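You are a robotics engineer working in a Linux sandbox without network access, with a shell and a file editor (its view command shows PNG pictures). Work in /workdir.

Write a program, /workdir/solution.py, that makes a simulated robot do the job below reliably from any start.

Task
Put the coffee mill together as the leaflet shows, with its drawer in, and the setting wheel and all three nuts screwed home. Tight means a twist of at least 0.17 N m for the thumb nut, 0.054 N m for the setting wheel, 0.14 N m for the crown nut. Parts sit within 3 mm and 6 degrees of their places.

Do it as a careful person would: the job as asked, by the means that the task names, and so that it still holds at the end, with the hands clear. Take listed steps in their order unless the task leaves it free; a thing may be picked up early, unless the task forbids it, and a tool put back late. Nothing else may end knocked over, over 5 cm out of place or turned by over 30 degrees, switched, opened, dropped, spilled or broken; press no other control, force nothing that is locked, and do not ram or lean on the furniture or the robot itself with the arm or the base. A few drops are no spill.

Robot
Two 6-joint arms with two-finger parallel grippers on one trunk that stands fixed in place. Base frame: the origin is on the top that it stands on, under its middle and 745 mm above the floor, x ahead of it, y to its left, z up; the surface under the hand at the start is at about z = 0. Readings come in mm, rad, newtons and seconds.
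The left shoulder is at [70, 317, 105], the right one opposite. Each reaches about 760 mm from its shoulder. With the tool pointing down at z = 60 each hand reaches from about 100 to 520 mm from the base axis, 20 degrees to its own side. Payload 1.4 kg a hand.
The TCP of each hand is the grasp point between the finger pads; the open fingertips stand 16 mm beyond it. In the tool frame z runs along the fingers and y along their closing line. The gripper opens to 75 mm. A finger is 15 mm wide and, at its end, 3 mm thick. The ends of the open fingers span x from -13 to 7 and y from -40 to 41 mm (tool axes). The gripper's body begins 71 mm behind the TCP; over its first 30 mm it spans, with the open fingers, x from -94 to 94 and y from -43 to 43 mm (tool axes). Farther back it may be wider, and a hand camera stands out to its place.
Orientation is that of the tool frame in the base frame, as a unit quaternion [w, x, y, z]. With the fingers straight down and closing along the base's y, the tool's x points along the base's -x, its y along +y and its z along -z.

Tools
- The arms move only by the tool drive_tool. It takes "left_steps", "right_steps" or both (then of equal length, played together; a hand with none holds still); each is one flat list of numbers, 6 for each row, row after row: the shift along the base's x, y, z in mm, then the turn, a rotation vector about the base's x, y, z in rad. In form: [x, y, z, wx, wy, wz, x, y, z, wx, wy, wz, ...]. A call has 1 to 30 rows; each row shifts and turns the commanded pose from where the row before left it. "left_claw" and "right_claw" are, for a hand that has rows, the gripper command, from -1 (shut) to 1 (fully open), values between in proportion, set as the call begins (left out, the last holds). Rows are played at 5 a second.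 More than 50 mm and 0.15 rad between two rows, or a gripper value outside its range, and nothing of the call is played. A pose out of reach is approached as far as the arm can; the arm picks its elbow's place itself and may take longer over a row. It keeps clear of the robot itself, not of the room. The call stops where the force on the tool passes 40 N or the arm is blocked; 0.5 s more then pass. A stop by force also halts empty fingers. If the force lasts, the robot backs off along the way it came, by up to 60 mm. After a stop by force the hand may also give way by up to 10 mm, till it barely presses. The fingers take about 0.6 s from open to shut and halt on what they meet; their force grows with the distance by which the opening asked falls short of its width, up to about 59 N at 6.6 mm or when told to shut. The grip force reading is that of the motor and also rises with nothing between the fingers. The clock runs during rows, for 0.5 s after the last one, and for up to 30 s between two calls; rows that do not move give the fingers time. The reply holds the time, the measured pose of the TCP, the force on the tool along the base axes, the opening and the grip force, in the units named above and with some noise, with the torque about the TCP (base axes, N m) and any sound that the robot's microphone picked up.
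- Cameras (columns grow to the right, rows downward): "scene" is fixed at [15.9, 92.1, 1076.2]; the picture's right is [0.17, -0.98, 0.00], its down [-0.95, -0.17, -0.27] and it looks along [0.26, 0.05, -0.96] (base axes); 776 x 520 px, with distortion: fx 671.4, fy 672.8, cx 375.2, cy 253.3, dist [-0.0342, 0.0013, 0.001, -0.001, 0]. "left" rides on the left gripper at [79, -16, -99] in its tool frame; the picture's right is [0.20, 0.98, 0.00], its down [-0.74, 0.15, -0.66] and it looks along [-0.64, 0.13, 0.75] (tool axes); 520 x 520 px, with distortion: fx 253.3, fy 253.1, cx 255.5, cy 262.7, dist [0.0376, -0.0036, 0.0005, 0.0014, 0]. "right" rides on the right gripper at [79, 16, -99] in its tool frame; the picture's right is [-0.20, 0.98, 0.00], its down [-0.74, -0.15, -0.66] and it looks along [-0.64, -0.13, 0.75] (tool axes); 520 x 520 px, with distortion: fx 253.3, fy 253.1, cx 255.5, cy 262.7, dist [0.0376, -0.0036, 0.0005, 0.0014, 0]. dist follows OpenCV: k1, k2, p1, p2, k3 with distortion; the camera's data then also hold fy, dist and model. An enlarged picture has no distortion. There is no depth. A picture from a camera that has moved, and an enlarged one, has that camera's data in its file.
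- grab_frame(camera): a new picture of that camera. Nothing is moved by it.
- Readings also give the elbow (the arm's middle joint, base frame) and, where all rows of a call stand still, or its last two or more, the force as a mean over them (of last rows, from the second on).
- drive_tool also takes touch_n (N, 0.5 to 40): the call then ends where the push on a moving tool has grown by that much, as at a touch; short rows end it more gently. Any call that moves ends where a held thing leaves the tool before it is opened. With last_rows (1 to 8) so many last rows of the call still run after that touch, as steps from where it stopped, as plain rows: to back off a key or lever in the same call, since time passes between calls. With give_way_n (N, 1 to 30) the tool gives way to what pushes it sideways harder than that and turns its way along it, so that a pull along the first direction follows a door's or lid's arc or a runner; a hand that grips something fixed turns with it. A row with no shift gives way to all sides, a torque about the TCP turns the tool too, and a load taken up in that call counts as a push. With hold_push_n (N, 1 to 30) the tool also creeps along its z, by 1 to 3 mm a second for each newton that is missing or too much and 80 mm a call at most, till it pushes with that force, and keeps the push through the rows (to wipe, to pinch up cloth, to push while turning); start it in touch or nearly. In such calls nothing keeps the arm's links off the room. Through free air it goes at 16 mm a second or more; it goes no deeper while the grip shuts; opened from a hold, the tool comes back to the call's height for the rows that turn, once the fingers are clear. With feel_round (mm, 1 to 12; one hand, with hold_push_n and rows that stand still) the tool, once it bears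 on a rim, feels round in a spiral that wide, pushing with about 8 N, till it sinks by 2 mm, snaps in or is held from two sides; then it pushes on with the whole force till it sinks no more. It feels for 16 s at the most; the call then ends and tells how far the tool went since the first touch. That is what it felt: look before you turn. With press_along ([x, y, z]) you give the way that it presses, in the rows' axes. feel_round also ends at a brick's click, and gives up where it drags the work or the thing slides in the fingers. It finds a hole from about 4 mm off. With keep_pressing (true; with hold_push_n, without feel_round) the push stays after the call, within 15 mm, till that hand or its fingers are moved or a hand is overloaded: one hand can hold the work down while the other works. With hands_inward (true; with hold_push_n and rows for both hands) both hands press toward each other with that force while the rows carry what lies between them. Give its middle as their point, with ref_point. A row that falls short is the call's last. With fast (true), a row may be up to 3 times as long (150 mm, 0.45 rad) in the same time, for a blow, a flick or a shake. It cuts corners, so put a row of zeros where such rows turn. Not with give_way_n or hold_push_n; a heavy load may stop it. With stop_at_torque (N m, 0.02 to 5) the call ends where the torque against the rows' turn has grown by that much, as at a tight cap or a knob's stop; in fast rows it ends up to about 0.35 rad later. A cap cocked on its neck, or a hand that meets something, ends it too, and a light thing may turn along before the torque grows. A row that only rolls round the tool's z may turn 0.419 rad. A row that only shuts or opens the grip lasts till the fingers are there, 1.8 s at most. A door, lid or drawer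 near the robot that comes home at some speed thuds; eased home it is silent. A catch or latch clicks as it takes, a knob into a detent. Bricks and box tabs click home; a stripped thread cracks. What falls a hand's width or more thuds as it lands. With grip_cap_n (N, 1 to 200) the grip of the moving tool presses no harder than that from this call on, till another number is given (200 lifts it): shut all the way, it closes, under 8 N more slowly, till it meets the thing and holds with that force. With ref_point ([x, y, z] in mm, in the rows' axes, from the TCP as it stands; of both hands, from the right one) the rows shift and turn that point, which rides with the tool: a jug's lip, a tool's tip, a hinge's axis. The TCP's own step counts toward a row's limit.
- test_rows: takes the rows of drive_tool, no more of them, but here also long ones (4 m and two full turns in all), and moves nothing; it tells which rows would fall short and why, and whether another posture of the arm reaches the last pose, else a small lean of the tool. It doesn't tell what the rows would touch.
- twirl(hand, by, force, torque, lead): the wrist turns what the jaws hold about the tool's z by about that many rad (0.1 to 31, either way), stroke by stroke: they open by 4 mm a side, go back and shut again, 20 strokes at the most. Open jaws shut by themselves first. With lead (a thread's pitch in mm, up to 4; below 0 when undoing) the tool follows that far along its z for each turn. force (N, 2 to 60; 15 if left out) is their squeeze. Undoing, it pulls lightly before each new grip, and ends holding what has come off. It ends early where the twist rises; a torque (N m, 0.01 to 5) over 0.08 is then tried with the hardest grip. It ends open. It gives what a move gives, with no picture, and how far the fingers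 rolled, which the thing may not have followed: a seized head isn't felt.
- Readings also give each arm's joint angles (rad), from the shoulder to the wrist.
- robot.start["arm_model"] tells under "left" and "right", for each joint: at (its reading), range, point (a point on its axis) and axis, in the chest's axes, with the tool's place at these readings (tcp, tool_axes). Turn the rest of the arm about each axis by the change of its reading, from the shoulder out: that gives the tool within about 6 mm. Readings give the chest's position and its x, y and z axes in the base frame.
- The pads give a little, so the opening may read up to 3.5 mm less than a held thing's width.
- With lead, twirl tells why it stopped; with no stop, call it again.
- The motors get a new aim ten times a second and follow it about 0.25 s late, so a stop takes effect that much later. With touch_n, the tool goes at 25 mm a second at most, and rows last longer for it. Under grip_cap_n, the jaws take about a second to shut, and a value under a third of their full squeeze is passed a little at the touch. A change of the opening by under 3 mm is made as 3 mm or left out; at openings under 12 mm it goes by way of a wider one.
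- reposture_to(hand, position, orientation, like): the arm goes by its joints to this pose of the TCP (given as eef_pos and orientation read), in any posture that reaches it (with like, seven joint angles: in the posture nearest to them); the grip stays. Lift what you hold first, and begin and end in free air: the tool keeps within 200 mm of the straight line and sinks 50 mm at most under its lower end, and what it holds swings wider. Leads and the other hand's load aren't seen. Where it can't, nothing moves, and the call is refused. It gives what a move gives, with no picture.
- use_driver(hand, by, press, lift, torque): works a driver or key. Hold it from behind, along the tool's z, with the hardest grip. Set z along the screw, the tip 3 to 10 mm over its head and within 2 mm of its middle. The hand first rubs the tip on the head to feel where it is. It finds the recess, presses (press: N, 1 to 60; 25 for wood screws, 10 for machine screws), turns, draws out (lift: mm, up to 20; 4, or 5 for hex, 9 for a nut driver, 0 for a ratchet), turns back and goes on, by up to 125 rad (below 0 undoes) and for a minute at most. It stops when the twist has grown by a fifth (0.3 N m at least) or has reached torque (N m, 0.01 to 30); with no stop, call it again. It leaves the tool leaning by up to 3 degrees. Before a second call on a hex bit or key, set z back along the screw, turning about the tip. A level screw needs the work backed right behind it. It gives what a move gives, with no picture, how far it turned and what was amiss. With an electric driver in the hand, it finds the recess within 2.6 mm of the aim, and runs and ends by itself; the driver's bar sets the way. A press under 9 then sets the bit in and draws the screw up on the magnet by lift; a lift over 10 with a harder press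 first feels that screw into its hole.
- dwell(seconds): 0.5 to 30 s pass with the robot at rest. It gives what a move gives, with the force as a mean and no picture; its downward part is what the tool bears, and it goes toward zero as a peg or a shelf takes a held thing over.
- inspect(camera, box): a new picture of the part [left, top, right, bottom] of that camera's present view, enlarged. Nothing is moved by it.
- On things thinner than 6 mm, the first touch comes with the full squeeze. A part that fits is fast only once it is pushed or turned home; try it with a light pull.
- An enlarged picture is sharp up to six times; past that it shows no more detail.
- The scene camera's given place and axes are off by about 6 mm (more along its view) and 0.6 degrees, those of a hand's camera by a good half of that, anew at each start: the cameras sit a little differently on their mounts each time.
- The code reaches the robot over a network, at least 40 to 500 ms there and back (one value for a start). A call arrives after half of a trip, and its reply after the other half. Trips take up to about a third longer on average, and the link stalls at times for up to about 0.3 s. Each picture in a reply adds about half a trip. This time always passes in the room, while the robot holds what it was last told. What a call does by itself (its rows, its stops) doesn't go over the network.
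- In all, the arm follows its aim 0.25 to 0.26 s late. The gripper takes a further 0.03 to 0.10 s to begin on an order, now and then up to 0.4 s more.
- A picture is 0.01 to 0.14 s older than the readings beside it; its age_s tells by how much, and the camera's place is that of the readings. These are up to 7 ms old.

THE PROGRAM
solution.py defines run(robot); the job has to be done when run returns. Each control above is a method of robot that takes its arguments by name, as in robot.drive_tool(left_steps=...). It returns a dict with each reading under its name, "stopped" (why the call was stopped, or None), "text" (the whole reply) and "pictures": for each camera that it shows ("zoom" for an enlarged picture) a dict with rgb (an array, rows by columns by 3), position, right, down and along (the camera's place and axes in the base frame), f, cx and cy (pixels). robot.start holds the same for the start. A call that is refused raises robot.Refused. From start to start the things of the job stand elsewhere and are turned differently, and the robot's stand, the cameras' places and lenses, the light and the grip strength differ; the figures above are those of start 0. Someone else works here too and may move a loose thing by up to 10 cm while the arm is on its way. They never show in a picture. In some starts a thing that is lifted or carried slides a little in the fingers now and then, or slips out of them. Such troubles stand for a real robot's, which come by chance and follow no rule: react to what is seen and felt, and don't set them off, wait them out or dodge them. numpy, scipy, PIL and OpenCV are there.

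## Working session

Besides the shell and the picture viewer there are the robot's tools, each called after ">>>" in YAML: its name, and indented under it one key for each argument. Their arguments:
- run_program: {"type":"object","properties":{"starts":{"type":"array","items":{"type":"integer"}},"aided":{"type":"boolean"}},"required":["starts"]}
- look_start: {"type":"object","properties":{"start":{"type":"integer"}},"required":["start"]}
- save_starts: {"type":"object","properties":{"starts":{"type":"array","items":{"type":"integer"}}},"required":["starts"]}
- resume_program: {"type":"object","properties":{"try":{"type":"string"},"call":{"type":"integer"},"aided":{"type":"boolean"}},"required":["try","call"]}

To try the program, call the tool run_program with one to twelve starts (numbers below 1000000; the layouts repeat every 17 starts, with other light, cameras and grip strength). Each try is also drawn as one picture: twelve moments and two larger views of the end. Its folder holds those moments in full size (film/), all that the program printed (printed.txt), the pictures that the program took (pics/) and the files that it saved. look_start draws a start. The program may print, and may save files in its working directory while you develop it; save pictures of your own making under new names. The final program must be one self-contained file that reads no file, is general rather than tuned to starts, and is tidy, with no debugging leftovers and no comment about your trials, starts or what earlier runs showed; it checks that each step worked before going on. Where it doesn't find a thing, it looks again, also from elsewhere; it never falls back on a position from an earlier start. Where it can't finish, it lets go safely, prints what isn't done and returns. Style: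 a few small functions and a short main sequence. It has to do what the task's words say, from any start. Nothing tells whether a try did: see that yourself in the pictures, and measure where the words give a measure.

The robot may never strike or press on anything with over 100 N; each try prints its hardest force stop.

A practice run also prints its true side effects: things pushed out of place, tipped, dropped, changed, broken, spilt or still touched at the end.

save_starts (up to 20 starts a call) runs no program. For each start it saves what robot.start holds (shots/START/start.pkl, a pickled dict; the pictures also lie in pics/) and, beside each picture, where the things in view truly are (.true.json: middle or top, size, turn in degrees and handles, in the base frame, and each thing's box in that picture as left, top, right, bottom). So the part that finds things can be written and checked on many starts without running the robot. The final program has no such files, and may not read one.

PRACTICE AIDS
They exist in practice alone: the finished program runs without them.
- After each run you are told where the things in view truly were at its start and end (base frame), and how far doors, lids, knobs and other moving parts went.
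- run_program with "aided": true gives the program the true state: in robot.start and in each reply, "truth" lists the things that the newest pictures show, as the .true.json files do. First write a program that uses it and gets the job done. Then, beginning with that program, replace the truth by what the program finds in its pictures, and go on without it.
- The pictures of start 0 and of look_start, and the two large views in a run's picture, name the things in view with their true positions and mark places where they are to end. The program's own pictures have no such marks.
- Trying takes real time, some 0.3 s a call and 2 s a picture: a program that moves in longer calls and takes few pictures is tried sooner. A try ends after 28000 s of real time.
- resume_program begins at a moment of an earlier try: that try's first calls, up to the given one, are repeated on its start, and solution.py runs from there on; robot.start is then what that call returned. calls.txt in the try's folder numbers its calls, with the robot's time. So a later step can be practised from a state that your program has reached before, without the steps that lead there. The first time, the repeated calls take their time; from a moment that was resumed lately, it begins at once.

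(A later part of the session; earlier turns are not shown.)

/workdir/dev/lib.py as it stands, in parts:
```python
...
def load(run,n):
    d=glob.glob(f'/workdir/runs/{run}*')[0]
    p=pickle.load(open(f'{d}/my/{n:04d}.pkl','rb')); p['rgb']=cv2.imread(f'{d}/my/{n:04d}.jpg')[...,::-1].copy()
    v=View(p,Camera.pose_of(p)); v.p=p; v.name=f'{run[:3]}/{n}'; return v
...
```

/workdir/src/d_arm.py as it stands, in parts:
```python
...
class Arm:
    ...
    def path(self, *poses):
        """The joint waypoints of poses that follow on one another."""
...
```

```bash
cd /workdir; cat src/e_calibration.py src/f_parts.py src/g_work.py
```

```text
# ---------------------------------------------------------------- calibration

# How far off the given figures may be: an arm's joints, its base and its camera; the fixed camera; a landmark.
ARM_DOUBT = [0.03, 0.02, 0.02, 0.04, 0.04, 0.05] + [8, 8, 5, 0.015, 0.02, 1e-4] + [3, 3, 5, 0.006, 0.006, 0.006]
SCENE_DOUBT = [1e-4] * 12 + [6, 6, 10, 0.012, 0.012, 0.012]
LANDMARK_DOUBT = [30, 30, 0.2]


class Calibration:
    """Finds the errors of the arms and cameras from sightings of things that stand on the table."""

    def __init__(self, cameras, landmarks):
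        self.cameras, self.landmarks = cameras, landmarks
        self.doubt = np.concatenate([ARM_DOUBT if camera.arm else SCENE_DOUBT for camera in cameras]
                                    + [LANDMARK_DOUBT] * len(landmarks))
        self.sightings = []

    def add(self, camera, view, landmark, found):
        """Takes in a fit; without a landmark it is one of the camera's own fingers."""
        joints = camera.arm.joints() - camera.arm.offsets if camera.arm else None
        self.sightings.append((camera, joints, inv(view.pose) @ found.pose, landmark, found.firmness))
        for _ in range(3):
            self.improve()

    def terms(self, camera, joints, relative, landmark, firmness):
        """A sighting's miss and how it depends on the unknowns, both weighted."""
        carrier = camera.arm.forward(joints + camera.arm.offsets)[0] if camera.arm else np.eye(4)
        eye = carrier @ camera.given @ camera.mount
        seen = eye @ relative
        point, first = seen[:3, 3], 18 * self.cameras.index(camera)
        slopes = np.zeros((6, len(self.doubt)))
        slopes[:, first + 12:first + 18] = twist_at(eye[:3, :3], eye[:3, 3], point)
        spread = np.linalg.inv(firmness) + np.diag(np.repeat([0.15, 0.001], 3) ** 2)
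        if landmark:
            slopes[[0, 1, 5], 18 * len(self.cameras) + 3 * self.landmarks.index(landmark) + np.arange(3)] = -1
        if landmark and camera.arm:
            swing = twist_at(np.eye(3), carrier[:3, 3], point) @ camera.arm.forward(joints + camera.arm.offsets)[1]
            slopes[:, first:first + 12] = np.c_[swing, twist_at(np.eye(3), camera.arm.base[:3, 3], point)]
            spread += swing @ swing.T * np.radians(0.1) ** 2
        weights = np.linalg.inv(np.linalg.cholesky(spread))
        return weights @ gap(seen, landmark.pose if landmark else carrier), weights @ slopes

    def improve(self):
        misses, slopes = map(np.array, zip(*(self.terms(*sighting) for sighting in self.sightings)))
        state = np.zeros(len(self.doubt))
        for row, camera in zip(state[:18 * len(self.cameras)].reshape(-1, 18), self.cameras):
            row[12:] = gap(np.eye(4), camera.mount)
            if camera.arm:
                row[:12] = np.r_[camera.arm.offsets, gap(at(*camera.arm.foot), camera.arm.base)]
        trust = np.ones(len(misses))
        for _ in range(6):
            trusted = (slopes * trust[:, None, None]).reshape(-1, len(state))
            step = np.linalg.solve(trusted.T @ slopes.reshape(-1, len(state)) + np.diag(self.doubt ** -2),
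                                   trusted.T @ misses.ravel() - state / self.doubt ** 2)
            self.misses = norm(misses - slopes @ step)
            trust = 1 / (1 + (self.misses / 4) ** 2)
        for row, camera in zip(step[:18 * len(self.cameras)].reshape(-1, 18), self.cameras):
            camera.mount = camera.mount @ nudge(np.eye(4), row[12:])
            if camera.arm:
                camera.arm.offsets, camera.arm.base = camera.arm.offsets + row[:6], nudge(camera.arm.base, row[6:12])
        for (x, y, yaw), landmark in zip(step[18 * len(self.cameras):].reshape(-1, 3), self.landmarks):
            landmark.pose = nudge(landmark.pose, np.array([x, y, 0, 0, 0, yaw]))


# ---------------------------------------------------------------- the job

class Part:
    """A thing on the table. `home` is its place in the box's frame, `entry` the height at which it meets the mill."""

    def __init__(self, name, kind, home=None, entry=None):
        self.name, self.kind, self.mesh, self.home, self.entry = name, kind, MESHES[kind], home, entry
        self.grip, self.pose = GRIPS.get(kind), None
        self.fitted = False

    def over(self, place):
        """Where the part is lined up before it goes to a place."""
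        return at(0, -112, 3) @ place if self.kind == "drawer" else at(z=self.entry + 4 - place[2, 3]) @ place


def parts_in_order():
    return [Part("drawer", "drawer", at(0, -60, 10)),
            Part("burr seat", "seat", at(z=62), 137.5),
            Part("burr ring", "ring", at(z=67), 71),
            Part("spindle", "spindle", at(z=68.5), 79),
            Part("hopper", "hopper", at(z=81), 88),
            Part("first pillar", "pillar", at(-50, 0, 67), 137.5),
            Part("second pillar", "pillar", at(50, 0, 67), 137.5),
            Part("bridge", "bridge", at(z=117.7), 161.5),
            Part("first thumb nut", "nut", at(-50, 0, 123.7), 137.5),
            Part("second thumb nut", "nut", at(50, 0, 123.7), 137.5),
            Part("thrust washer", "washer", at(z=123.7), 161.5),
            Part("setting wheel", "wheel", at(z=127.7), 161.5),
            Part("crank", "crank", at(z=140), 161.5),
            Part("crown nut", "crown", at(z=149), 161.5)]


class Grip:
    """How a kind of part is taken.

    point: where the fingertips take it; width: their opening there, below 0 where they are spread inside it;
    headings: those the tool may have in the part's frame; symmetry: the turn after which the part looks the same;
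    leans: those of the tool, the best first; drop: how far over its place it is let go.
    """

    def __init__(self, point, width, headings=range(0, 360, 15), symmetry=15, leans=(15, 20, 25), drop=1.0):
        self.point, self.width, self.headings, self.symmetry = point, width, headings, symmetry
        self.leans, self.drop = leans, drop

    def hold(self, heading, lean):
        """The tool's pose in the frame of the part."""
        x, y, z = self.point
        return pointing(x, y, z + 0.06 * lean, heading, lean) @ at(-1, 0, -12)


GRIPS = {"box": Grip((0, 0, 57), -30, (90, 270), 360, (0, 10, 20)),
         "drawer": Grip((0, -22, 19), 18, (90,), 360, (25,)),
         "seat": Grip((0, 0, 4.5), 62, (0, 180), 180, (10,), 2),
         "ring": Grip((0, 0, 11), 52, leans=(12, 18)),
         "spindle": Grip((0, 0, 46), 10, range(0, 360, 90), 90),
         "hopper": Grip((0, 0, 6), -36, drop=3),
         "pillar": Grip((0, 0, 40), 14, drop=12),
         "bridge": Grip((0, 0, 3), 20, (0, 180), 180),
         "nut": Grip((0, 0, 6.5), 25),
         "washer": Grip((0, 0, 4), 22),
         "wheel": Grip((0, 0, 5.5), 34),
         "crank": Grip((0, 0, 5), 20, (0, 180), 360),
         "crown": Grip((0, 0, 7), 22)}


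class Workshop:
    """The robot and what it knows of the things on the table."""

    def __init__(self, robot):
        self.link = Link(robot)
        self.arms = [Arm(self.link, side) for side in ("left", "right")]
        self.cameras = {arm: Camera(self.link, arm.side, arm) for arm in self.arms}
        self.scene = Camera(self.link, "scene")
        self.box, self.parts = Part("box", "box"), parts_in_order()
        self.boards = [Part("board", "board"), Part("board", "board")]

    def mill(self):
        return sum((part.mesh.moved(part.home) for part in self.parts if part.fitted), self.box.mesh)

    def hands(self):
        return [mesh for arm in self.arms for mesh in arm.meshes()]

    def others(self, *but):
        """The meshes of the hands and of all things but some."""
        things = [(part.mesh, part.pose) for part in self.parts if not part.fitted and part not in but]
        things += [] if self.box in but else [(self.mill(), self.box.pose)]
        return self.hands() + [mesh.moved(pose) for mesh, pose in things if pose is not None]

    def relief(self, margin, *but):
        things = [thing for thing in self.parts + self.boards if not thing.fitted and thing not in but and thing.pose is not None]
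        meshes = [thing.mesh.moved(thing.pose) for thing in things]
        return Relief([TRUNK, *meshes] + ([] if self.box in but else [self.mill().moved(self.box.pose)]), margin)

    def move(self, arm, pose, part=None, **options):
        """Takes a hand to a pose, with a part if it holds one."""
        load = apply(inv(self.hold), part.mesh.points) if part else np.zeros((0, 3))
        arm.travel(pose, self.relief(21, part), load, **options)

    def other(self, arm):
        return self.arms[arm is self.arms[0]]

    def park(self, arm):
        side = np.sign(arm.foot[1])
        self.move(arm, pointing(*(arm.foot + [20, side * 250]), 170, side * 85, 20), opening=FULL_OPENING)

    def withdraw(self, arm, point):
        """Takes a hand out of the way if it is near a point."""
        if norm(apply(arm.pose(), hand_points(0))[:, :2] - point[:2]).min() < 200:
            self.move(arm, at(*arm.foot, 0, np.sign(arm.foot[1]) * 25) @ pointing(220, 0, 170, 0, 20), opening=FULL_OPENING)

    def calibrate(self):
        calibration = self.calibration = Calibration([*self.cameras.values(), self.scene], [self.box, *self.boards])
        for arm, camera in self.cameras.items():
            board = min(self.boards, key=lambda board: arm.distance(board.pose))
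            stations = [(board, 0, 12, 185), (board, 55, 12, 160), (board, -55, 22, 160), (self.box, 0, 12, 190),
                        (self.box, 60, 20, 185), (self.box, -60, 15, 175), (self.box, 0, 35, 200)]
            for number, (thing, spin, lean, height) in enumerate(stations):
                bearing = arm.bearing(thing.pose)
                ahead = height * np.tan(np.radians(lean + 25)) * 0.6
                goal = at(*thing.pose[:2, 3], height, bearing + spin) @ pointing(-ahead, 0, 0, 0, lean)
                while arm.solve(goal, margin=0.08) is None or not 150 < arm.distance(goal) < 420:
                    goal[:2, 3] += 0.1 * (apply(at(*arm.foot, 0, bearing), [260, 0, 0])[:2] - goal[:2, 3])
                    goal[2, 3] -= 1
                self.move(arm, goal, opening=(62, 30)[number == 1])
                if number < 2:
                    view = camera.look(apply(arm.pose(), [[0, -42, 25], [0, 42, 25], [0, 0, -25]]))
                    mesh, pose = fingers(arm.opening()), arm.pose()
                    found = fit([view], [Guess(mesh, slide(view, mesh, pose, 7), [5, 5, 5, 1, 1, 1])], [PALM.moved(pose)],
                                (16, 8, 4, 3))
                    calibration.add(camera, view, None, found)
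                view = camera.look(apply(thing.pose, thing.mesh.points), 35)
                others = self.others(thing)
                guess = Guess(thing.mesh, slide(view, thing.mesh, thing.pose, 50, others), [15, 15, 15, 5, 5, 5])
                found = fit([view], [guess], others, (18, 10, 5, 3, 3))
                if found.support > 0.55:
                    calibration.add(camera, view, thing, found)
            self.park(arm)

    def sight(self, arm, part, reach=20):
        """Looks at a thing that stands about where it is thought to be."""
        mesh = self.mill() if part is self.box else part.mesh
        view, others = self.cameras[arm].look(apply(part.pose, mesh.points), reach), self.others(part)
        guess = Guess(mesh, slide(view, mesh, part.pose, reach, others, np.eye(4)), [5, 5, 1.5, 0.2, 0.2, 6])
        if fit([view], [guess], others, (12, 6, 4, 3)).support < 0.5:
            raise Trouble(f"the {part.name} isn't where it was")
        part.pose = at(*guess.pose[:2, 3], guess.pose[2, 3], yaw_of(guess.pose))

    def watch(self, arm, across, target=None):
        """Takes a hand to where its camera sees the mill at about right angles to a heading."""
        target = self.box.pose if target is None else target
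        stands = [at(*target[:2, 3], 0, heading) @ pointing(-distance, 0, 190, 0, 45)
                  for heading in range(0, 360, 15) for distance in (170, 210, 250)]
        stands = [pose for pose in stands if 160 < arm.distance(pose) < 420 and pose[0, 3] < 400
                  and abs(wrap(heading_of(pose) - arm.bearing(pose))) < 50
                  and min(norm(apply(pose, hand_points(0))[:, :2])) > 80]
        stands.sort(key=lambda pose: abs(abs(wrap(heading_of(pose) - across)) - 90) + 0.1 * norm((pose - target)[:2, 3]))
        stand = next(pose for pose in stands if arm.solve(pose) is not None)
        if norm(gap(arm.pose(), stand)[:3]) > 25:
            self.move(arm, stand, opening=FULL_OPENING)
        self.sight(arm, self.box)
        self.skew = np.eye(4)

    def holds(self, arm, part, pose, relief):
        """The ways in which an arm can take a part that lies at a pose, the best first."""
        grip = part.grip
        outline = hand_points(abs(grip.width) + 16)
        for lean in grip.leans:
            holds = [grip.hold(heading, lean) for heading in grip.headings]
            for hold in sorted(holds, key=lambda hold: arm.spin(pose @ hold)):
                if (arm.spin(pose @ hold) < 95 and relief.depth(apply(pose @ hold, outline)) < 2
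                        and arm.reaches(pose @ hold, at(z=45) @ pose @ hold)):
                    yield hold

    def places(self, arm, part, hold):
        """The part's places in the box's frame that the arm reaches with a hold, the best first."""
        places = [part.home @ at(yaw=yaw) for yaw in range(0, 360, part.grip.symmetry)]
        if part.kind == "ring":
            places = [part.home @ at(yaw=yaw - heading_of(hold)) for yaw in (0, 180)]
        for place in sorted(places, key=lambda place: arm.spin(self.box.pose @ place @ hold)):
            if arm.reaches(self.box.pose @ place @ hold, self.box.pose @ part.over(place) @ hold):
                yield place

    def take(self, arm, part, hold, above=45):
        """Grips a part and lifts it; hold is the tool's pose in the part's frame."""
        width = part.grip.width
        self.move(arm, at(z=above) @ part.pose @ hold, opening=min(width + 16, FULL_OPENING) if width > 0 else 12)
        self.sight(arm, part)
        arm.aim(at(z=above - 10) @ part.pose @ hold)
        self.sight(arm, part, 5)
        arm.follow(arm.backed_off(arm.path(at(z=above - 12) @ part.pose @ hold)[0])
                   + arm.path(*[at(z=z) @ part.pose @ hold for z in np.linspace(above - 12, 0, 4)[1:]]))
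        if gap(part.pose @ hold, arm.pose())[2] > 1:
            arm.glide(part.pose @ hold)
        self.miss = gap(part.pose @ hold, arm.pose())
        if abs(arm.grip(0 if width > 0 else 8 - width) - abs(width) + 1) > 3:
            raise Trouble(f"the fingers missed the {part.name}")
        carried = inv(arm.pose()) @ part.pose
        self.hold = inv(at(0, -apply(carried, part.grip.point)[1]) @ carried)
        arm.shift(z=30)
        self.check_hold(arm, part)

    def release(self, arm, part):
        width = part.grip.width
        arm.grip(min(width + 10, FULL_OPENING) if width > 0 else 22)

    def held(self, arm, part, pose=None):
        pose = arm.pose() @ inv(self.hold) if pose is None else pose
        return Guess(part.mesh, pose, [1.5, 0.7, 1.5, 1, 3, 2], arm.pose()[:3, :3])

    def check_hold(self, arm, part):
        pose, others = arm.pose() @ inv(self.hold), self.others(part)
        view = self.cameras[arm].look(apply(pose, part.mesh.points), 10)
        guess = max((fit([view], [self.held(arm, part, start)], others, (14, 7, 4, 3))
                     for start in (pose, slide(view, part.mesh, pose, 8, others))), key=lambda guess: guess.support)
        self.hold, part.pose = inv(guess.pose) @ arm.pose(), guess.pose
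        return guess

    def compare(self, arm, part, around=None):
        """Looks at the held part and the mill with both hands, closely where points of the mill are given.

        Returns the part's pose in the box's frame.
        """
        held, mill, watcher = self.held(arm, part), self.mill(), self.cameras[self.other(arm)]
        points = np.vstack([apply(held.pose, part.mesh.points), apply(self.box.pose, mill.points if around is None else around)])
        own, side = self.cameras[arm].look(points), watcher.look(apply(inv(self.skew), points))
        side.pose = self.skew @ side.pose
        if around is None:
            hand, stand = part.mesh.moved(held.pose) + arm.meshes()[0], mill.moved(self.box.pose)
            shifts = np.mgrid[-9:10:1.5, -9:10:1.5, -6:7:1.5].reshape(3, -1).T
            score = (own.match(*own.contour(stand, [hand, *self.hands()], 9), shifts, 3)
                     + side.match(*side.contour(hand, [stand, *watcher.arm.meshes()], 9), -shifts, 3))
            shift = at(*shifts[score.argmax()])
            self.box.pose, side.pose = shift @ self.box.pose, shift @ side.pose
        box = Guess(mill, self.box.pose, [1.5, 1.5, 1, 0.2, 0.2, 1])
        fit([own, side], [held, box], self.others(part, self.box), (12, 6, 4, 3))
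        self.skew = side.pose @ inv(watcher.pose())
        self.hold, part.pose, self.box.pose = inv(held.pose) @ arm.pose(), held.pose, box.pose
        return inv(box.pose) @ held.pose

    def steer(self, arm, part, place, around, way=DOWN, tolerance=0.6):
        """Brings the held part to a place in the box's frame; it is to go on a way from there."""
        for attempt in range(9):
            seen = self.compare(arm, part, around if attempt else None)
            if part.grip.symmetry == 15:
                place = at(*place[:3, 3], yaw_of(seen))
            miss = gap(place, seen)
            if attempt and norm(np.cross(miss[:3], way)) < tolerance and abs(miss[:3] @ way) < 2 and norm(miss[3:]) < 0.02:
                return seen
            gain = 0.6 if attempt > 1 and norm(miss[:3]) < 2.5 else 1
            arm.aim(self.box.pose @ nudge(seen, gain * gap(seen, place)) @ self.hold, self.box.pose[:3, :3] @ way)
        return self.compare(arm, part, around)

    def present(self, arm, part, place):
        """Brings the held part over its place, in line with it."""
        over = part.over(place)
        above = self.mill().points[:, 2].max() + 14 - over[2, 3]
        self.move(arm, self.box.pose @ at(z=above) @ over @ self.hold, part)
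        self.watch(self.other(arm), heading_of(arm.pose()))
        if above > 20:
            self.compare(arm, part)
            arm.glide(self.box.pose @ at(z=above - 8) @ over @ self.hold)
            arm.glide(self.box.pose @ at(z=6) @ over @ self.hold)
        around = apply(over, part.mesh.points * [1, 1, 0] - [0, 0, 20])
        return self.steer(arm, part, over, around), around

    def lower(self, arm, part, place, seen, around):
        """Lowers the held part to its place, and feels for the way where it catches."""
        end, catches = place[2, 3] + part.grip.drop, 0
        while (left := seen[2, 3] - end) > 1.5:
            step = min(left, 10 if seen[2, 3] > part.entry - 26 else 30)
            before, sideways = seen[2, 3], 0.5 * self.box.pose[:2, :2] @ (place - seen)[:2, 3]
            arm.shift(*sideways, -step, stride=10)
            seen = self.compare(arm, part, around)
            if (lag := step - before + seen[2, 3]) > 0.5 * step and seen[2, 3] - end > 2.5:
                if (catches := catches + 1) > 3:
                    raise Trouble(f"the {part.name} doesn't go down")
                arm.shift(z=lag)
                arm.follow([arm.joints()], hold_push_n=5, feel_round=3, press_along=[0, 0, -1])
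                seen = self.compare(arm, part, around)

    def put_on(self, arm, part, place):
        self.lower(arm, part, place, *self.present(arm, part, place))
        self.release(arm, part)
        part.fitted = True
        arm.follow([arm.raised(arm.joints(), lift) for lift in (20, 45)])

    def swing(self, arm, centre, hold, angles, lead=0.0):
        """The joint waypoints that turn a held part about the upright through its centre."""
        return arm.path(*[at(*centre) @ at(z=lead * angle / 360, yaw=angle) @ hold for angle in angles])

    def plan(self, arm, part, pose, relief):
        """A hold and a place with which an arm can take a part from a pose to the mill, or None."""
        return next(((hold, place) for hold in self.holds(arm, part, pose, relief)
                     for place in self.places(arm, part, hold)), None)

    def pass_on(self, part, giver, taker):
        """Puts a part on a free spot of the table that both arms reach."""
        relief, wide = self.relief(6, part), self.relief(24, part)
        spots = [at(x, y, 0, yaw) for x in range(120, 340, 15) for y in range(-150, 151, 15) for yaw in range(0, 360, 30)]
        for hold in self.holds(giver, part, part.pose, relief):
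            for spot in sorted(spots, key=lambda spot: max(arm.distance(spot) for arm in self.arms) + giver.spin(spot @ hold)):
                if (not wide.under(apply(spot, part.mesh.points)).any() and giver.reaches(spot @ hold)
                        and relief.depth(apply(spot @ hold, hand_points(abs(part.grip.width) + 16))) < 2
                        and self.plan(taker, part, spot, relief)):
                    self.withdraw(taker, spot[:3, 3])
                    self.take(giver, part, hold)
                    self.move(giver, at(z=12) @ spot @ self.hold, part)
                    self.check_hold(giver, part)
                    giver.glide(spot @ self.hold, stride=6)
                    part.pose = spot
                    self.release(giver, part)
                    giver.shift(z=50)
                    return
        raise Trouble(f"there is no room to pass on the {part.name}")

    def fetch(self, part):
        """Takes up a part. Returns the arm that holds it and the place that it is to go to."""
        arm, other = sorted(self.arms, key=lambda arm: arm.distance(self.box.pose))
        if not self.plan(arm, part, part.pose, self.relief(6, part)):
            self.pass_on(part, other, arm)
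        hold, place = self.plan(arm, part, part.pose, self.relief(6, part))
        self.withdraw(other, part.pose[:3, 3])
        self.take(arm, part, hold)
        return arm, place

    def move_box(self, arm, goal, heading):
        """Slides the box, with the fingers spread in its hole."""
        hold = self.box.grip.hold(heading, 0)
        self.move(arm, at(z=90) @ self.box.pose @ hold, opening=10)
        self.sight(arm, self.box)
        arm.follow(arm.backed_off(arm.path(at(z=75) @ self.box.pose @ hold)[0])
                   + arm.path(*[at(z=z) @ self.box.pose @ hold for z in (50, 25, 0)]), stride=25)
        arm.grip(36)
        step = gap(self.box.pose, goal) * [1, 1, 0, 0, 0, 1]
        hold = inv(self.box.pose) @ arm.pose()
        arm.follow(arm.path(*[nudge(self.box.pose, step * k / 8) @ hold for k in range(1, 9)]), stride=20)
        self.box.pose = arm.pose() @ inv(hold)
        self.box.pose = at(*self.box.pose[:2, 3], 0, yaw_of(self.box.pose))
        arm.grip(10)
        arm.shift(z=90)
        self.sight(arm, self.box)
```

```bash
cd /workdir; cat dev/harness.py dev/lib.py dev/spy.py solution.py; cat mont.py; cat runs/015_start9/solution.py
```

```text
from lib import *
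import lib
from spy import Spy
S={}
def say(*a): S['spy'].say(*a)
def note(*a):
    with open('fits.txt','a') as f: print(f"[{S['spy'].n}]",*a,file=f)
_fit=lib.fit
def logged_fit(views,guesses,others=(),*a,**k):
    v0=[v.pose for v in views]
    r=_fit(views,guesses,others,*a,**k)
    who=sys._getframe(1).f_code.co_name; who=sys._getframe(2).f_code.co_name if who[0]=='<' else who
    if True:
        t=''
        for g in guesses:
            kind=[n for n,m in MESHES.items() if m is g.mesh]
            t+=f" {kind[0] if kind else '-'} {g.support:.2f}/{g.seen} "+(show(g.pose) if len(guesses)==1 else '')+str(g6(gap(g.first,g.pose)).round(1))
        (note if who in S.get('quiet',()) else say)('  fit',who,[v.n for v in views],t,*([g6(gap(p,v.pose))[3:].round(1) for p,v in zip(v0,views)] if len(views)>1 else []))
        for v in views:
            v.overlay=draw(v,[g.mesh.moved(g.pose) for g in guesses],others,getattr(v,'overlay',None),col=(0,255,255) if r.support>.5 else (0,0,255),spacing=8)
            cv2.imwrite(f'my/{v.n:04d}_fit.jpg',v.overlay)
    return r
lib.fit=logged_fit; fit=logged_fit
_look=Camera.look
def look(self,*a,**k):
    v=_look(self,*a,**k); v.n=S['spy'].n; pickle.dump(v.pose,open(f'my/{v.n:04d}.pose','wb')); return v
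Camera.look=look
NAMES={'box':'mill box','drawer':'grounds drawer','seat':'burr seat','ring':'burr ring','spindle':'burr spindle','hopper':'bean hopper','pillar':'brass pillar','bridge':'bearing bridge','nut':'thumb nut','washer':'thrust washer','wheel':'setting wheel','crank':'mill crank','crown':'crown nut'}
def true_pose(t,kind):
    p=MESHES[kind].points; c=(p.min(0)+p.max(0))/2
    if kind=='spindle': c[2]-=5
    return at(*t['centre'],t['yaw'])@at(*-c)
def from_truth(w,T):
    used=[]
    for p in [w.box]+w.parts:
        for t in T:
            if t['name']==NAMES[p.kind] and not any(t is u for u in used): used.append(t); p.pose=true_pose(t,p.kind); break
    w.box.pose[2,3]=0
    P={p.kind:p.pose for p in w.parts}
    w.boards[0].pose=P['ring']@at(-4,-75,0); w.boards[1].pose=P['wheel']@at(-30,35,0)
    for b in w.boards: b.pose[2,3]=0
def truth_of(kind):
    return [(t['centre'],t['yaw'],t.get('tilt'),t['foot_top_z']) for t in S['spy'].truth if t['name']==NAMES[kind]]
def start(robot):
    S['spy']=Spy(robot); return S['spy']
def save(w,tag):
    r,w.link.robot=w.link.robot,None
    pickle.dump((w,S['spy'].n+S.get('base',0)),open(f'state_{tag}.pkl','wb')); w.link.robot=r; say('saved',tag,'call',S['spy'].n+S.get('base',0))
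def restore(robot,run,tag):
    spy=start(robot); w,S['base']=pickle.load(open(glob.glob(f'/workdir/runs/{run}*')[0]+f'/state_{tag}.pkl','rb')); w.link.robot=spy
    if 'left_eef_pos' in robot.start: w.link.readings=robot.start
    else: spy.last=w.link.readings
    for p,q in zip(w.parts+[w.box]+w.boards,parts_in_order()+[Part('box','box')]+[Part('board','board')]*2): p.mesh,p.grip,p.home,p.entry=q.mesh,q.grip,q.home,q.entry
    return w

_cmp=Workshop.compare
def cmp(self,*a,**k):
    r=_cmp(self,*a,**k); say('    seen',f"({r[0,3]:.2f},{r[1,3]:.2f},{r[2,3]:.1f}) yaw {yaw_of(r):.1f} tilt {tilt_of(r):.1f}"); return r
Workshop.compare=cmp

def rel_truth(kind):
    T=S['spy'].truth; b=[t for t in T if t['name']=='mill box']
    if not b: return None
    B=true_pose(b[0],'box'); B[2,3]=0
    return [(apply(inv(B),true_pose(t,kind)[:3,3]).round(1).tolist(),wrap(t['yaw']-b[0]['yaw']),t.get('tilt'),t['foot_top_z']) for t in T if t['name']==NAMES[kind]]
import glob as _g
for _f in sorted(_g.glob('/workdir/src/*.py')): exec(compile(open(_f).read(),_f,'exec'))
import pickle,json,glob,sys,os
np.set_printoptions(precision=2,suppress=True,linewidth=200)
def load(run,n):
    d=glob.glob(f'/workdir/runs/{run}*')[0]
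    p=pickle.load(open(f'{d}/my/{n:04d}.pkl','rb')); p['rgb']=cv2.imread(f'{d}/my/{n:04d}.jpg')[...,::-1].copy()
    v=View(p,Camera.pose_of(p)); v.p=p; v.name=f'{run[:3]}/{n}'; return v
def draw(v,meshes,others=(),im=None,col=(0,255,255),spacing=5):
    im=v.rgb[...,::-1].copy() if im is None else im
    for m in meshes:
        P,_=v.contour(m,[o for o in list(meshes)+list(others) if o is not m],spacing)
        for u in v.pixels(P): cv2.circle(im,tuple(int(x) for x in np.rint(u*16)),10,col,-1,cv2.LINE_AA,4)
    return im
def mont(name,g,cols=3):
    H=max(i.shape[0] for i in g); W=max(i.shape[1] for i in g)
    g=[np.pad(i,((0,H-i.shape[0]),(0,W-i.shape[1]),(0,0))) for i in g]
    while len(g)%cols: g.append(np.zeros_like(g[0]))
    cv2.imwrite(f'/workdir/v/{name}.png',np.vstack([np.hstack(g[i:i+cols]) for i in range(0,len(g),cols)]))
def show(T): return f"({T[0,3]:.1f},{T[1,3]:.1f},{T[2,3]:.1f} yaw {yaw_of(T):.1f} tilt {tilt_of(T):.1f})"
def g6(e): return np.r_[e[:3],np.degrees(e[3:])].round(2)
import json,time,os,pickle,cv2,numpy as np
class Spy:
    def __init__(s,robot):
        s._r=robot; s.start=robot.start; s.n=0; s.f=open('log.jsonl','w'); s.last=robot.start; s.truth=robot.start.get('truth'); s.Refused=robot.Refused; s.log=open('out.txt','w')
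        os.makedirs('my',exist_ok=True)
    def say(s,*a):
        print(f"[{s.n} t={s.last['time']:.0f}]",*a,file=s.log); s.log.flush()
    def __getattr__(s,name):
        def call(**k):
            t=time.time(); r=getattr(s._r,name)(**k); s.n+=1
            if 'left_eef_pos' in r: s.last=r
            if r.get('truth'): s.truth=r['truth']
            s.f.write(json.dumps(dict(n=s.n,name=name,args=k,wall=time.time()-t,r={a:b for a,b in r.items() if a not in('pictures',)}),default=lambda o:np.asarray(o).tolist())+'\n'); s.f.flush()
            extra=[l for l in r.get('text','').split('\n') if not l.startswith(('time:','left_','right_','chest','left joints allow','right joints allow')) and 'of its own' not in l and name not in ('grab_frame','inspect')]
            if extra or r.get('stopped'): s.say('   >>',name,r.get('stopped'),'|'.join(extra))
            for c,p in r.get('pictures',{}).items():
                cv2.imwrite(f'my/{s.n:04d}.jpg',p['rgb'][...,::-1],[1,95])
                pickle.dump(dict({a:b for a,b in p.items() if a!='rgb'},camera=k.get('camera'),truth=r.get('truth'),read={a:b for a,b in s.last.items() if a not in('pictures','text','truth')}),open(f'my/{s.n:04d}.pkl','wb'))
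            return r
        return call
import sys; sys.path.insert(0,'/workdir/dev')
from harness import *
def run(robot):
    w=restore(robot,'018','spindle'); L,R=w.arms
    S['quiet']=('compare','sight','check_hold')
    for p in w.parts[4:8]:
        say('==',p.name)
        arm,place=w.fetch(p); say('miss',g6(w.miss),arm.opening(),heading_of(w.hold),tilt_of(w.hold))
        w.put_on(arm,p,place); w.sight(R,w.box); say(rel_truth(p.kind),truth_of('box'))
        save(w,p.name.replace(' ','_'))
    p=w.parts[8]; arm,place=w.fetch(p); save(w,'nutheld')
import sys,cv2,numpy as np,glob
# usage: mont.py out cols size run n1 n2 ... (or files)
out,cols,size=sys.argv[1],int(sys.argv[2]),int(sys.argv[3]); run=sys.argv[4]
fs=[]
for a in sys.argv[5:]:
    if a.replace('-','').isdigit():
        lo,hi=(a.split('-')+[a])[:2] if '-' in a else (a,a)
        for n in range(int(lo),int(hi)+1): fs+=sorted(glob.glob(glob.glob(f'runs/{run}*')[0]+f'/my/{n:04d}*.jpg'))
    else: fs+=sorted(glob.glob(a)) or sorted(glob.glob(glob.glob(f'runs/{run}*')[0]+'/'+a))
g=[]
for f in fs:
    im=cv2.imread(f); s=size/max(im.shape[:2]); im=cv2.resize(im,None,fx=s,fy=s,interpolation=cv2.INTER_AREA if s<1 else cv2.INTER_CUBIC)
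    cv2.putText(im,f.split('/')[-1][:-4],(3,14),0,.5,(0,255,255),1); g.append(im)
H=max(i.shape[0] for i in g); W=max(i.shape[1] for i in g)
g=[np.pad(i,((0,H-i.shape[0]),(0,W-i.shape[1]),(0,0))) for i in g]
while len(g)%cols: g.append(np.zeros_like(g[0]))
cv2.imwrite(f'v/{out}.png',np.vstack([np.hstack(g[i:i+cols]) for i in range(0,len(g),cols)]))
import sys; sys.path.insert(0,'/workdir/dev')
from harness import *
def run(robot):
    w=restore(robot,'014','box'); L,R=w.arms
    d=w.parts[0]; hold=grasp('drawer',90,25)
    w.take(L,d,hold,45); say('miss',g6(w.miss),L.opening())
    L.shift(z=50); w.check_hold(L,d); say(show(d.pose))
    w.watch(R,yaw_of(w.box.pose)+90,w.box.pose@at(0,-100)); say(show(R.pose()),heading_of(R.pose())); w.sight(R,w.box)
    place=at(0,-112,3)@d.home; way=np.array([0,1,0])
    L.travel(w.box.pose@place@w.hold,130,w.box.pose[:3,:3]@way)
    w.steer(L,d,place,[(x,y,z) for x in (-66,66) for y in (-85,0) for z in (0,62)],way,.6); say('miss',g6(w.miss))
    save(w,'drawer0')
    start=L.pose()
    for y,z in ((20,0),(60,-1),(100,-2),(114,-2)):
        goal=at(*w.box.pose[:3,:3]@[0,y,z])@start
        L.glide(goal,stride=12); say(y,g6(gap(goal,L.pose())),L.reading('force'))
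        w.compare(L,d,MESHES['box'].points)
    w.release(L,d); L.shift(*w.box.pose[:3,:3]@[0,-15,40]); d.fitted=True; w.sight(R,w.box); say(truth_of('drawer'),truth_of('box'))
    save(w,'drawer')
```

View /workdir/start0/pics/000_scene.png

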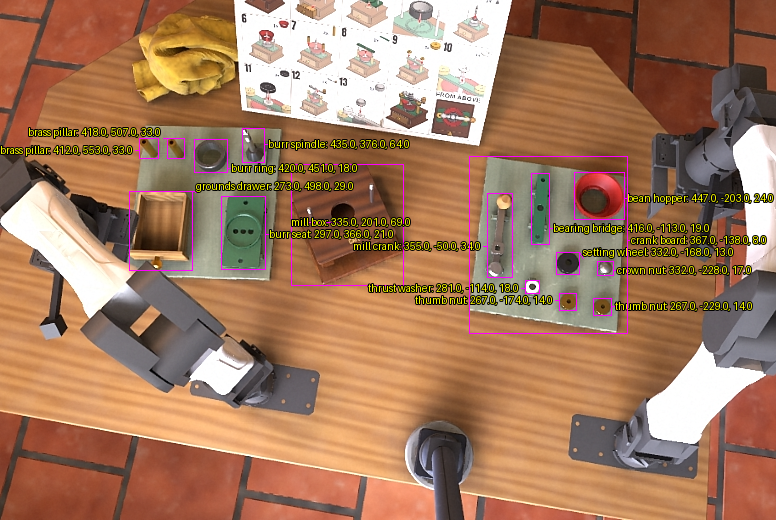

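```bash
cd /workdir; ls runs runs/021_start9 runs/021_start9/my | head -120; ls v
```

```text
runs:
002_start9
003_start0
004_start0
005_start0
005_start2
005_start5
006_start2
006_start9
007_start9
008_start10
009_start9
010_start9
011_start13
011_start2
011_start5
012_start9
013_start9
014_start9
015_start9
016_start9
017_start9
018_start9
019_start9
020_start9
021_start9

runs/021_start9:
calls.txt
film
film.png
fits.txt
log.jsonl
my
out.txt
pics
printed.txt
solution.py

runs/021_start9/my:
0003.jpg
0003.pkl
0003.pose
0003_fit.jpg
0005.jpg
0005.pkl
0005.pose
0005_fit.jpg
0009.jpg
0009.pkl
0009.pose
0009_fit.jpg
0011.jpg
0011.pkl
0011.pose
0011_fit.jpg
0018.jpg
0018.pkl
0018.pose
0018_fit.jpg
0020.jpg
0020.pkl
0020.pose
0020_fit.jpg
0024.jpg
0024.pkl
0024.pose
0024_fit.jpg
0027.jpg
0027.pkl
0027.pose
0027_fit.jpg
0028.jpg
0028.pkl
0028.pose
0028_fit.jpg
0029.jpg
0029.pkl
0029.pose
0029_fit.jpg
0032.jpg
0032.pkl
0032.pose
0032_fit.jpg
0033.jpg
0033.pkl
0033.pose
0033_fit.jpg
0035.jpg
0035.pkl
0035.pose
0035_fit.jpg
0036.jpg
0036.pkl
0036.pose
0036_fit.jpg
0038.jpg
0038.pkl
0038.pose
0038_fit.jpg
0039.jpg
0039.pkl
0039.pose
0039_fit.jpg
0041.jpg
0041.pkl
0041.pose
0041_fit.jpg
0042.jpg
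0042.pkl
0042.pose
0042_fit.jpg
0044.jpg
0044.pkl
0044.pose
0044_fit.jpg
0045.jpg
0045.pkl
0045.pose
0045_fit.jpg
a.png
b.png
c.png
m0.png
m12.png
m6.png
```

```bash
cd /workdir; cat runs/021_start9/out.txt | cut -c1-220; python3 mont.py a 3 520 021 my/0032.jpg my/0033.jpg my/0035.jpg my/0036.jpg my/0038.jpg my/0039.jpg
```

```text
[0 t=296] == hopper
[24 t=359] miss [1.03 0.62 0.22 0.13 0.04 0.15] 34.6 -45.25230234168368 165.3587149727358
[29 t=370]     seen (4.28,-1.21,179.0) yaw 105.1 tilt 0.5
[33 t=375]     seen (-2.54,-0.89,95.8) yaw 105.0 tilt 0.1
[36 t=378]     seen (1.30,-1.67,91.5) yaw 104.7 tilt 0.4
[39 t=381]     seen (1.81,1.03,92.6) yaw 105.0 tilt 0.2
[42 t=384]     seen (-0.46,-0.42,91.6) yaw 105.0 tilt 0.2
[45 t=387]     seen (-0.99,0.58,91.6) yaw 104.8 tilt 0.1
[48 t=390]     seen (0.07,0.04,90.8) yaw 104.8 tilt 0.1
[51 t=393]     seen (-1.18,-0.46,86.6) yaw 104.8 tilt 0.2
[54 t=395]     seen (-1.18,-0.43,86.6) yaw 104.8 tilt 0.3
[56 t=416]    >> drive_tool None the left tool went since the first touch: [-0.4, 0.4, -0.2]
[58 t=416]     seen (-1.10,-0.10,86.5) yaw 103.7 tilt 3.9
[61 t=418]     seen (-1.11,-0.05,86.4) yaw 103.7 tilt 3.9
[64 t=420]     seen (-1.10,-0.03,86.4) yaw 103.9 tilt 4.0
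[67 t=423]     seen (-1.07,-0.00,86.4) yaw 103.9 tilt 4.1
[70 t=426]     seen (-1.03,-0.06,86.4) yaw 104.0 tilt 4.4
[73 t=428]     seen (-1.03,-0.07,86.4) yaw 103.9 tilt 4.3
[76 t=431]     seen (-1.01,-0.07,86.3) yaw 103.9 tilt 4.3
[79 t=433]     seen (-1.04,-0.08,86.4) yaw 104.2 tilt 4.3
[82 t=436]     seen (-1.06,-0.09,86.3) yaw 104.2 tilt 4.4
[85 t=438]     seen (-1.02,-0.14,86.4) yaw 104.2 tilt 4.4
[88 t=441]     seen (-1.02,-0.15,86.4) yaw 104.3 tilt 4.4
[91 t=444]     seen (-1.01,-0.13,86.3) yaw 104.4 tilt 4.4
[94 t=446]     seen (-1.01,-0.12,86.2) yaw 104.5 tilt 4.2
[97 t=449]     seen (-1.01,-0.13,86.2) yaw 104.5 tilt 4.2
[100 t=451]     seen (-1.00,-0.19,86.2) yaw 104.4 tilt 4.1
[103 t=454]     seen (-0.97,-0.20,86.2) yaw 104.4 tilt 4.2
[106 t=456]     seen (-1.01,-0.18,86.2) yaw 104.3 tilt 4.2
[109 t=459]     seen (-0.98,-0.23,86.1) yaw 104.5 tilt 3.9
[112 t=462]     seen (-0.97,-0.19,86.1) yaw 104.7 tilt 3.9
[115 t=464]     seen (-0.93,-0.16,86.0) yaw 104.8 tilt 3.9
[118 t=467]     seen (-0.92,-0.13,85.9) yaw 104.6 tilt 4.0
[121 t=470]     seen (-0.89,-0.11,85.9) yaw 104.6 tilt 4.0
[124 t=472]     seen (-0.88,-0.08,85.9) yaw 104.8 tilt 4.0
[127 t=475]     seen (-0.88,-0.04,85.8) yaw 104.8 tilt 4.1
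[130 t=477]     seen (-0.81,-0.03,85.8) yaw 104.7 tilt 4.1
[133 t=480]     seen (-0.78,-0.05,85.8) yaw 104.8 tilt 4.1
[134 t=483]    >> drive_tool stopped in row 1 (left hand): the force on the tool passed its limit at 40 N (the readings are from after the stop); the commanded pose is now the measured one stops so far: 1, the hardest at
[136 t=483]     seen (-3.65,-3.23,95.4) yaw 104.5 tilt 5.2
[137 t=485]    >> drive_tool None stops so far: 1, the hardest at 40 N
[138 t=503]    >> drive_tool None the left tool went since the first touch: [-0.1, 0.4, 0.0]|stops so far: 1, the hardest at 40 N
[140 t=503]     seen (-3.68,-0.93,94.9) yaw 104.4 tilt 10.4
[141 t=506]    >> drive_tool None stops so far: 1, the hardest at 40 N
[143 t=506]     seen (-2.13,-2.71,94.9) yaw 105.1 tilt 10.6
[144 t=508]    >> drive_tool None stops so far: 1, the hardest at 40 N
[145 t=526]    >> drive_tool None the left tool went since the first touch: [-0.1, 0.4, 0.1]|stops so far: 1, the hardest at 40 N
[147 t=526]     seen (-2.26,-3.10,95.4) yaw 105.0 tilt 10.5
[148 t=528]    >> drive_tool None stops so far: 1, the hardest at 40 N
[150 t=528]     seen (-2.26,-2.97,95.2) yaw 104.6 tilt 10.6
```

View /workdir/v/a.png

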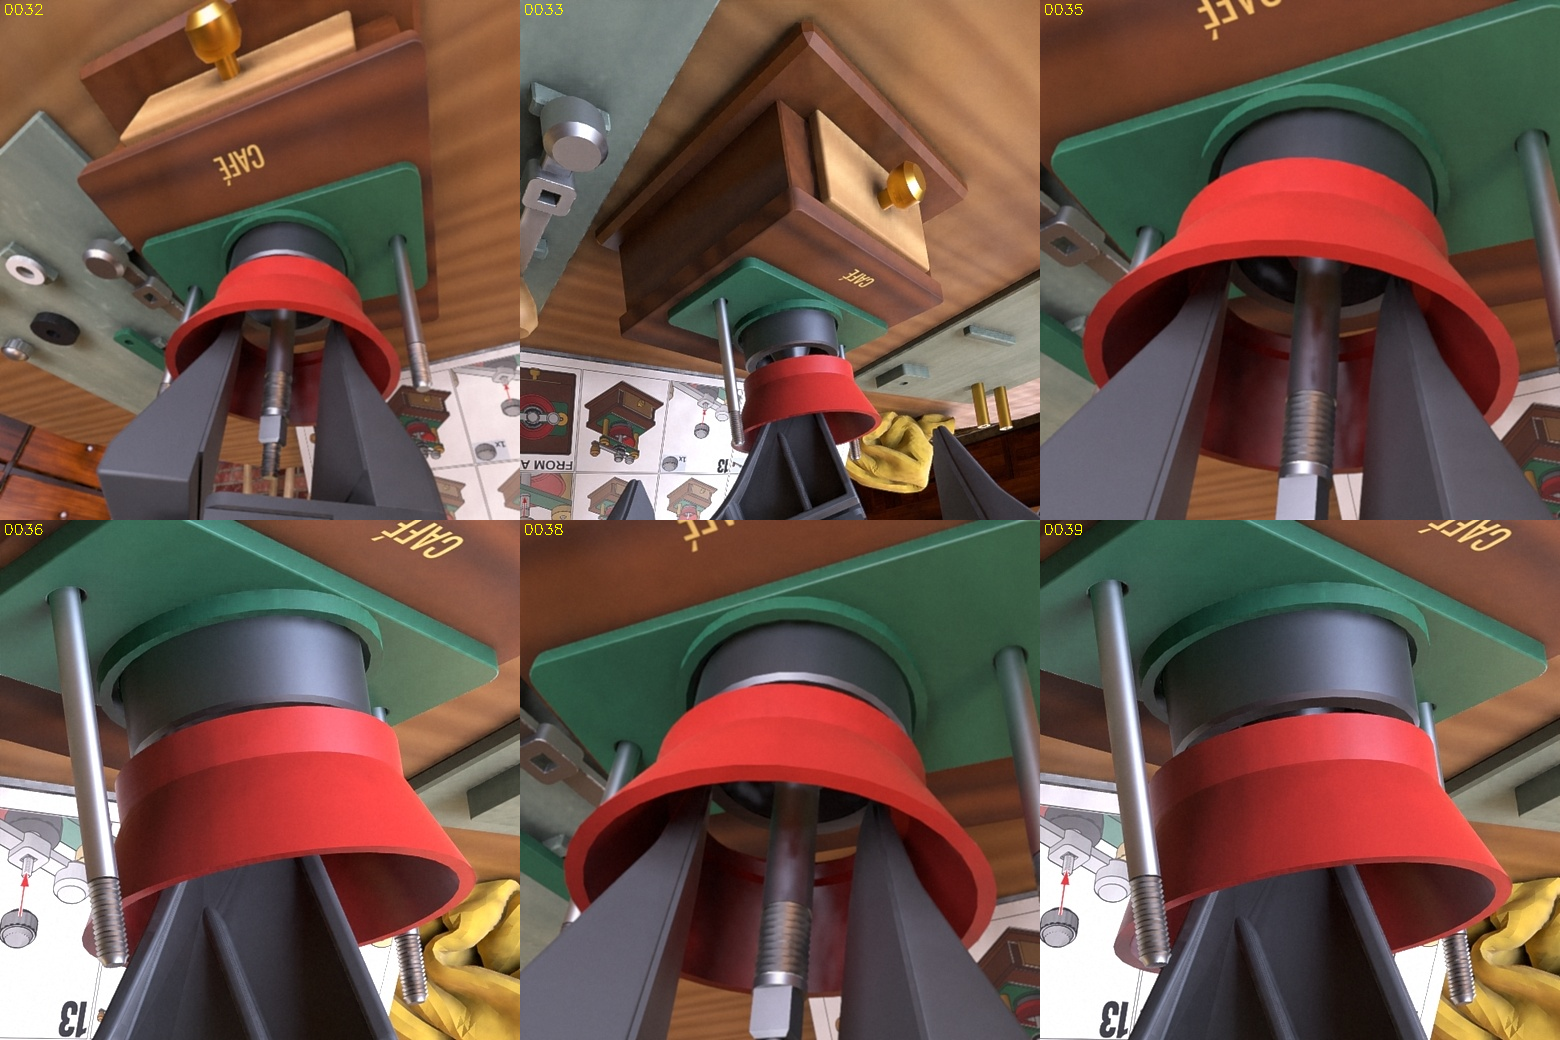

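```bash
cd /workdir; cat > dev/t.py <<'E'
import sys; sys.path.insert(0,'/workdir/dev')
from lib import *
import __main__
for k,v in list(globals().items()): setattr(__main__,k,v)
for a,b in ((47,48),(50,51),(53,54),(57,58)):
    V=[load('021',n) for n in (a,b)]
    for v,n in zip(V,(a,b)): v.pose=pickle.load(open(f'runs/021_start9/my/{n:04d}.pose','rb'))
    T={t['name']:t for v in V for t in v.p['truth']}
    print([ (k,t['centre'],t['yaw']) for k,t in T.items() if k in('mill box','bean hopper','burr ring','burr seat','burr spindle')])
E
OPENBLAS_NUM_THREADS=1 python3 dev/t.py; grep -E "^\[(48|51|54|58)\]" runs/021_start9/fits.txt;  python3 mont.py a 2 780 021 my/0050_fit.jpg my/0051_fit.jpg my/0057.jpg my/0058.jpg
```

```text
[('mill box', [292.0, 104.0, 69.0], -99.0), ('burr seat', [300.0, 103.0, 67.0], -100.0), ('burr ring', [300.0, 103.0, 77.0], 171.0), ('burr spindle', [300.0, 103.0, 111.0], -101.0), ('bean hopper', [300.0, 103.0, 107.0], 5.0)]
[('mill box', [292.0, 104.0, 69.0], -99.0), ('burr seat', [300.0, 103.0, 67.0], -100.0), ('burr ring', [300.0, 103.0, 77.0], 171.0), ('burr spindle', [300.0, 103.0, 111.0], -101.0), ('bean hopper', [300.0, 104.0, 102.0], 5.0)]
[('mill box', [292.0, 104.0, 69.0], -99.0), ('burr seat', [300.0, 103.0, 67.0], -100.0), ('burr ring', [300.0, 103.0, 77.0], 171.0), ('burr spindle', [300.0, 103.0, 111.0], -101.0), ('bean hopper', [300.0, 104.0, 102.0], 5.0)]
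[('mill box', [292.0, 104.0, 69.0], -99.0), ('burr seat', [300.0, 103.0, 67.0], -100.0), ('burr ring', [300.0, 103.0, 77.0], 171.0), ('burr spindle', [300.0, 103.0, 111.0], -101.0), ('bean hopper', [300.0, 104.0, 102.0], 4.0)]
[48]   fit compare [47, 48]  hopper 0.87/811 [-0.1  0.1  0.1 -0.  -0.1  0. ] - 0.70/1424 [-0.4 -0.4 -0.1 -0.1  0.1 -0. ] [ 0. -0.  0.] [-0.   0.1 -0. ]
[51]   fit compare [50, 51]  hopper 0.89/801 [ 0.  -0.1 -0.1 -0.1  0.  -0.2] - 0.69/1306 [ 0.2 -0.3 -0.3  0.  -0.1  0. ] [0. 0. 0.] [-0.1 -0.  -0. ]
[54]   fit compare [53, 54]  hopper 0.88/801 [ 0. -0. -0. -0. -0. -0.] - 0.68/1310 [-0.2 -0.3 -0.  -0.   0.  -0.1] [0. 0. 0.] [ 0. -0. -0.]
[58]   fit compare [57, 58]  hopper 0.88/800 [ 0.  -0.1 -0.1 -0.4 -0.4 -0.1] - 0.70/1292 [ 0.6  0.5 -0.7  0.   0.   0.1] [-0. -0. -0.] [0.  0.1 0.1]
```

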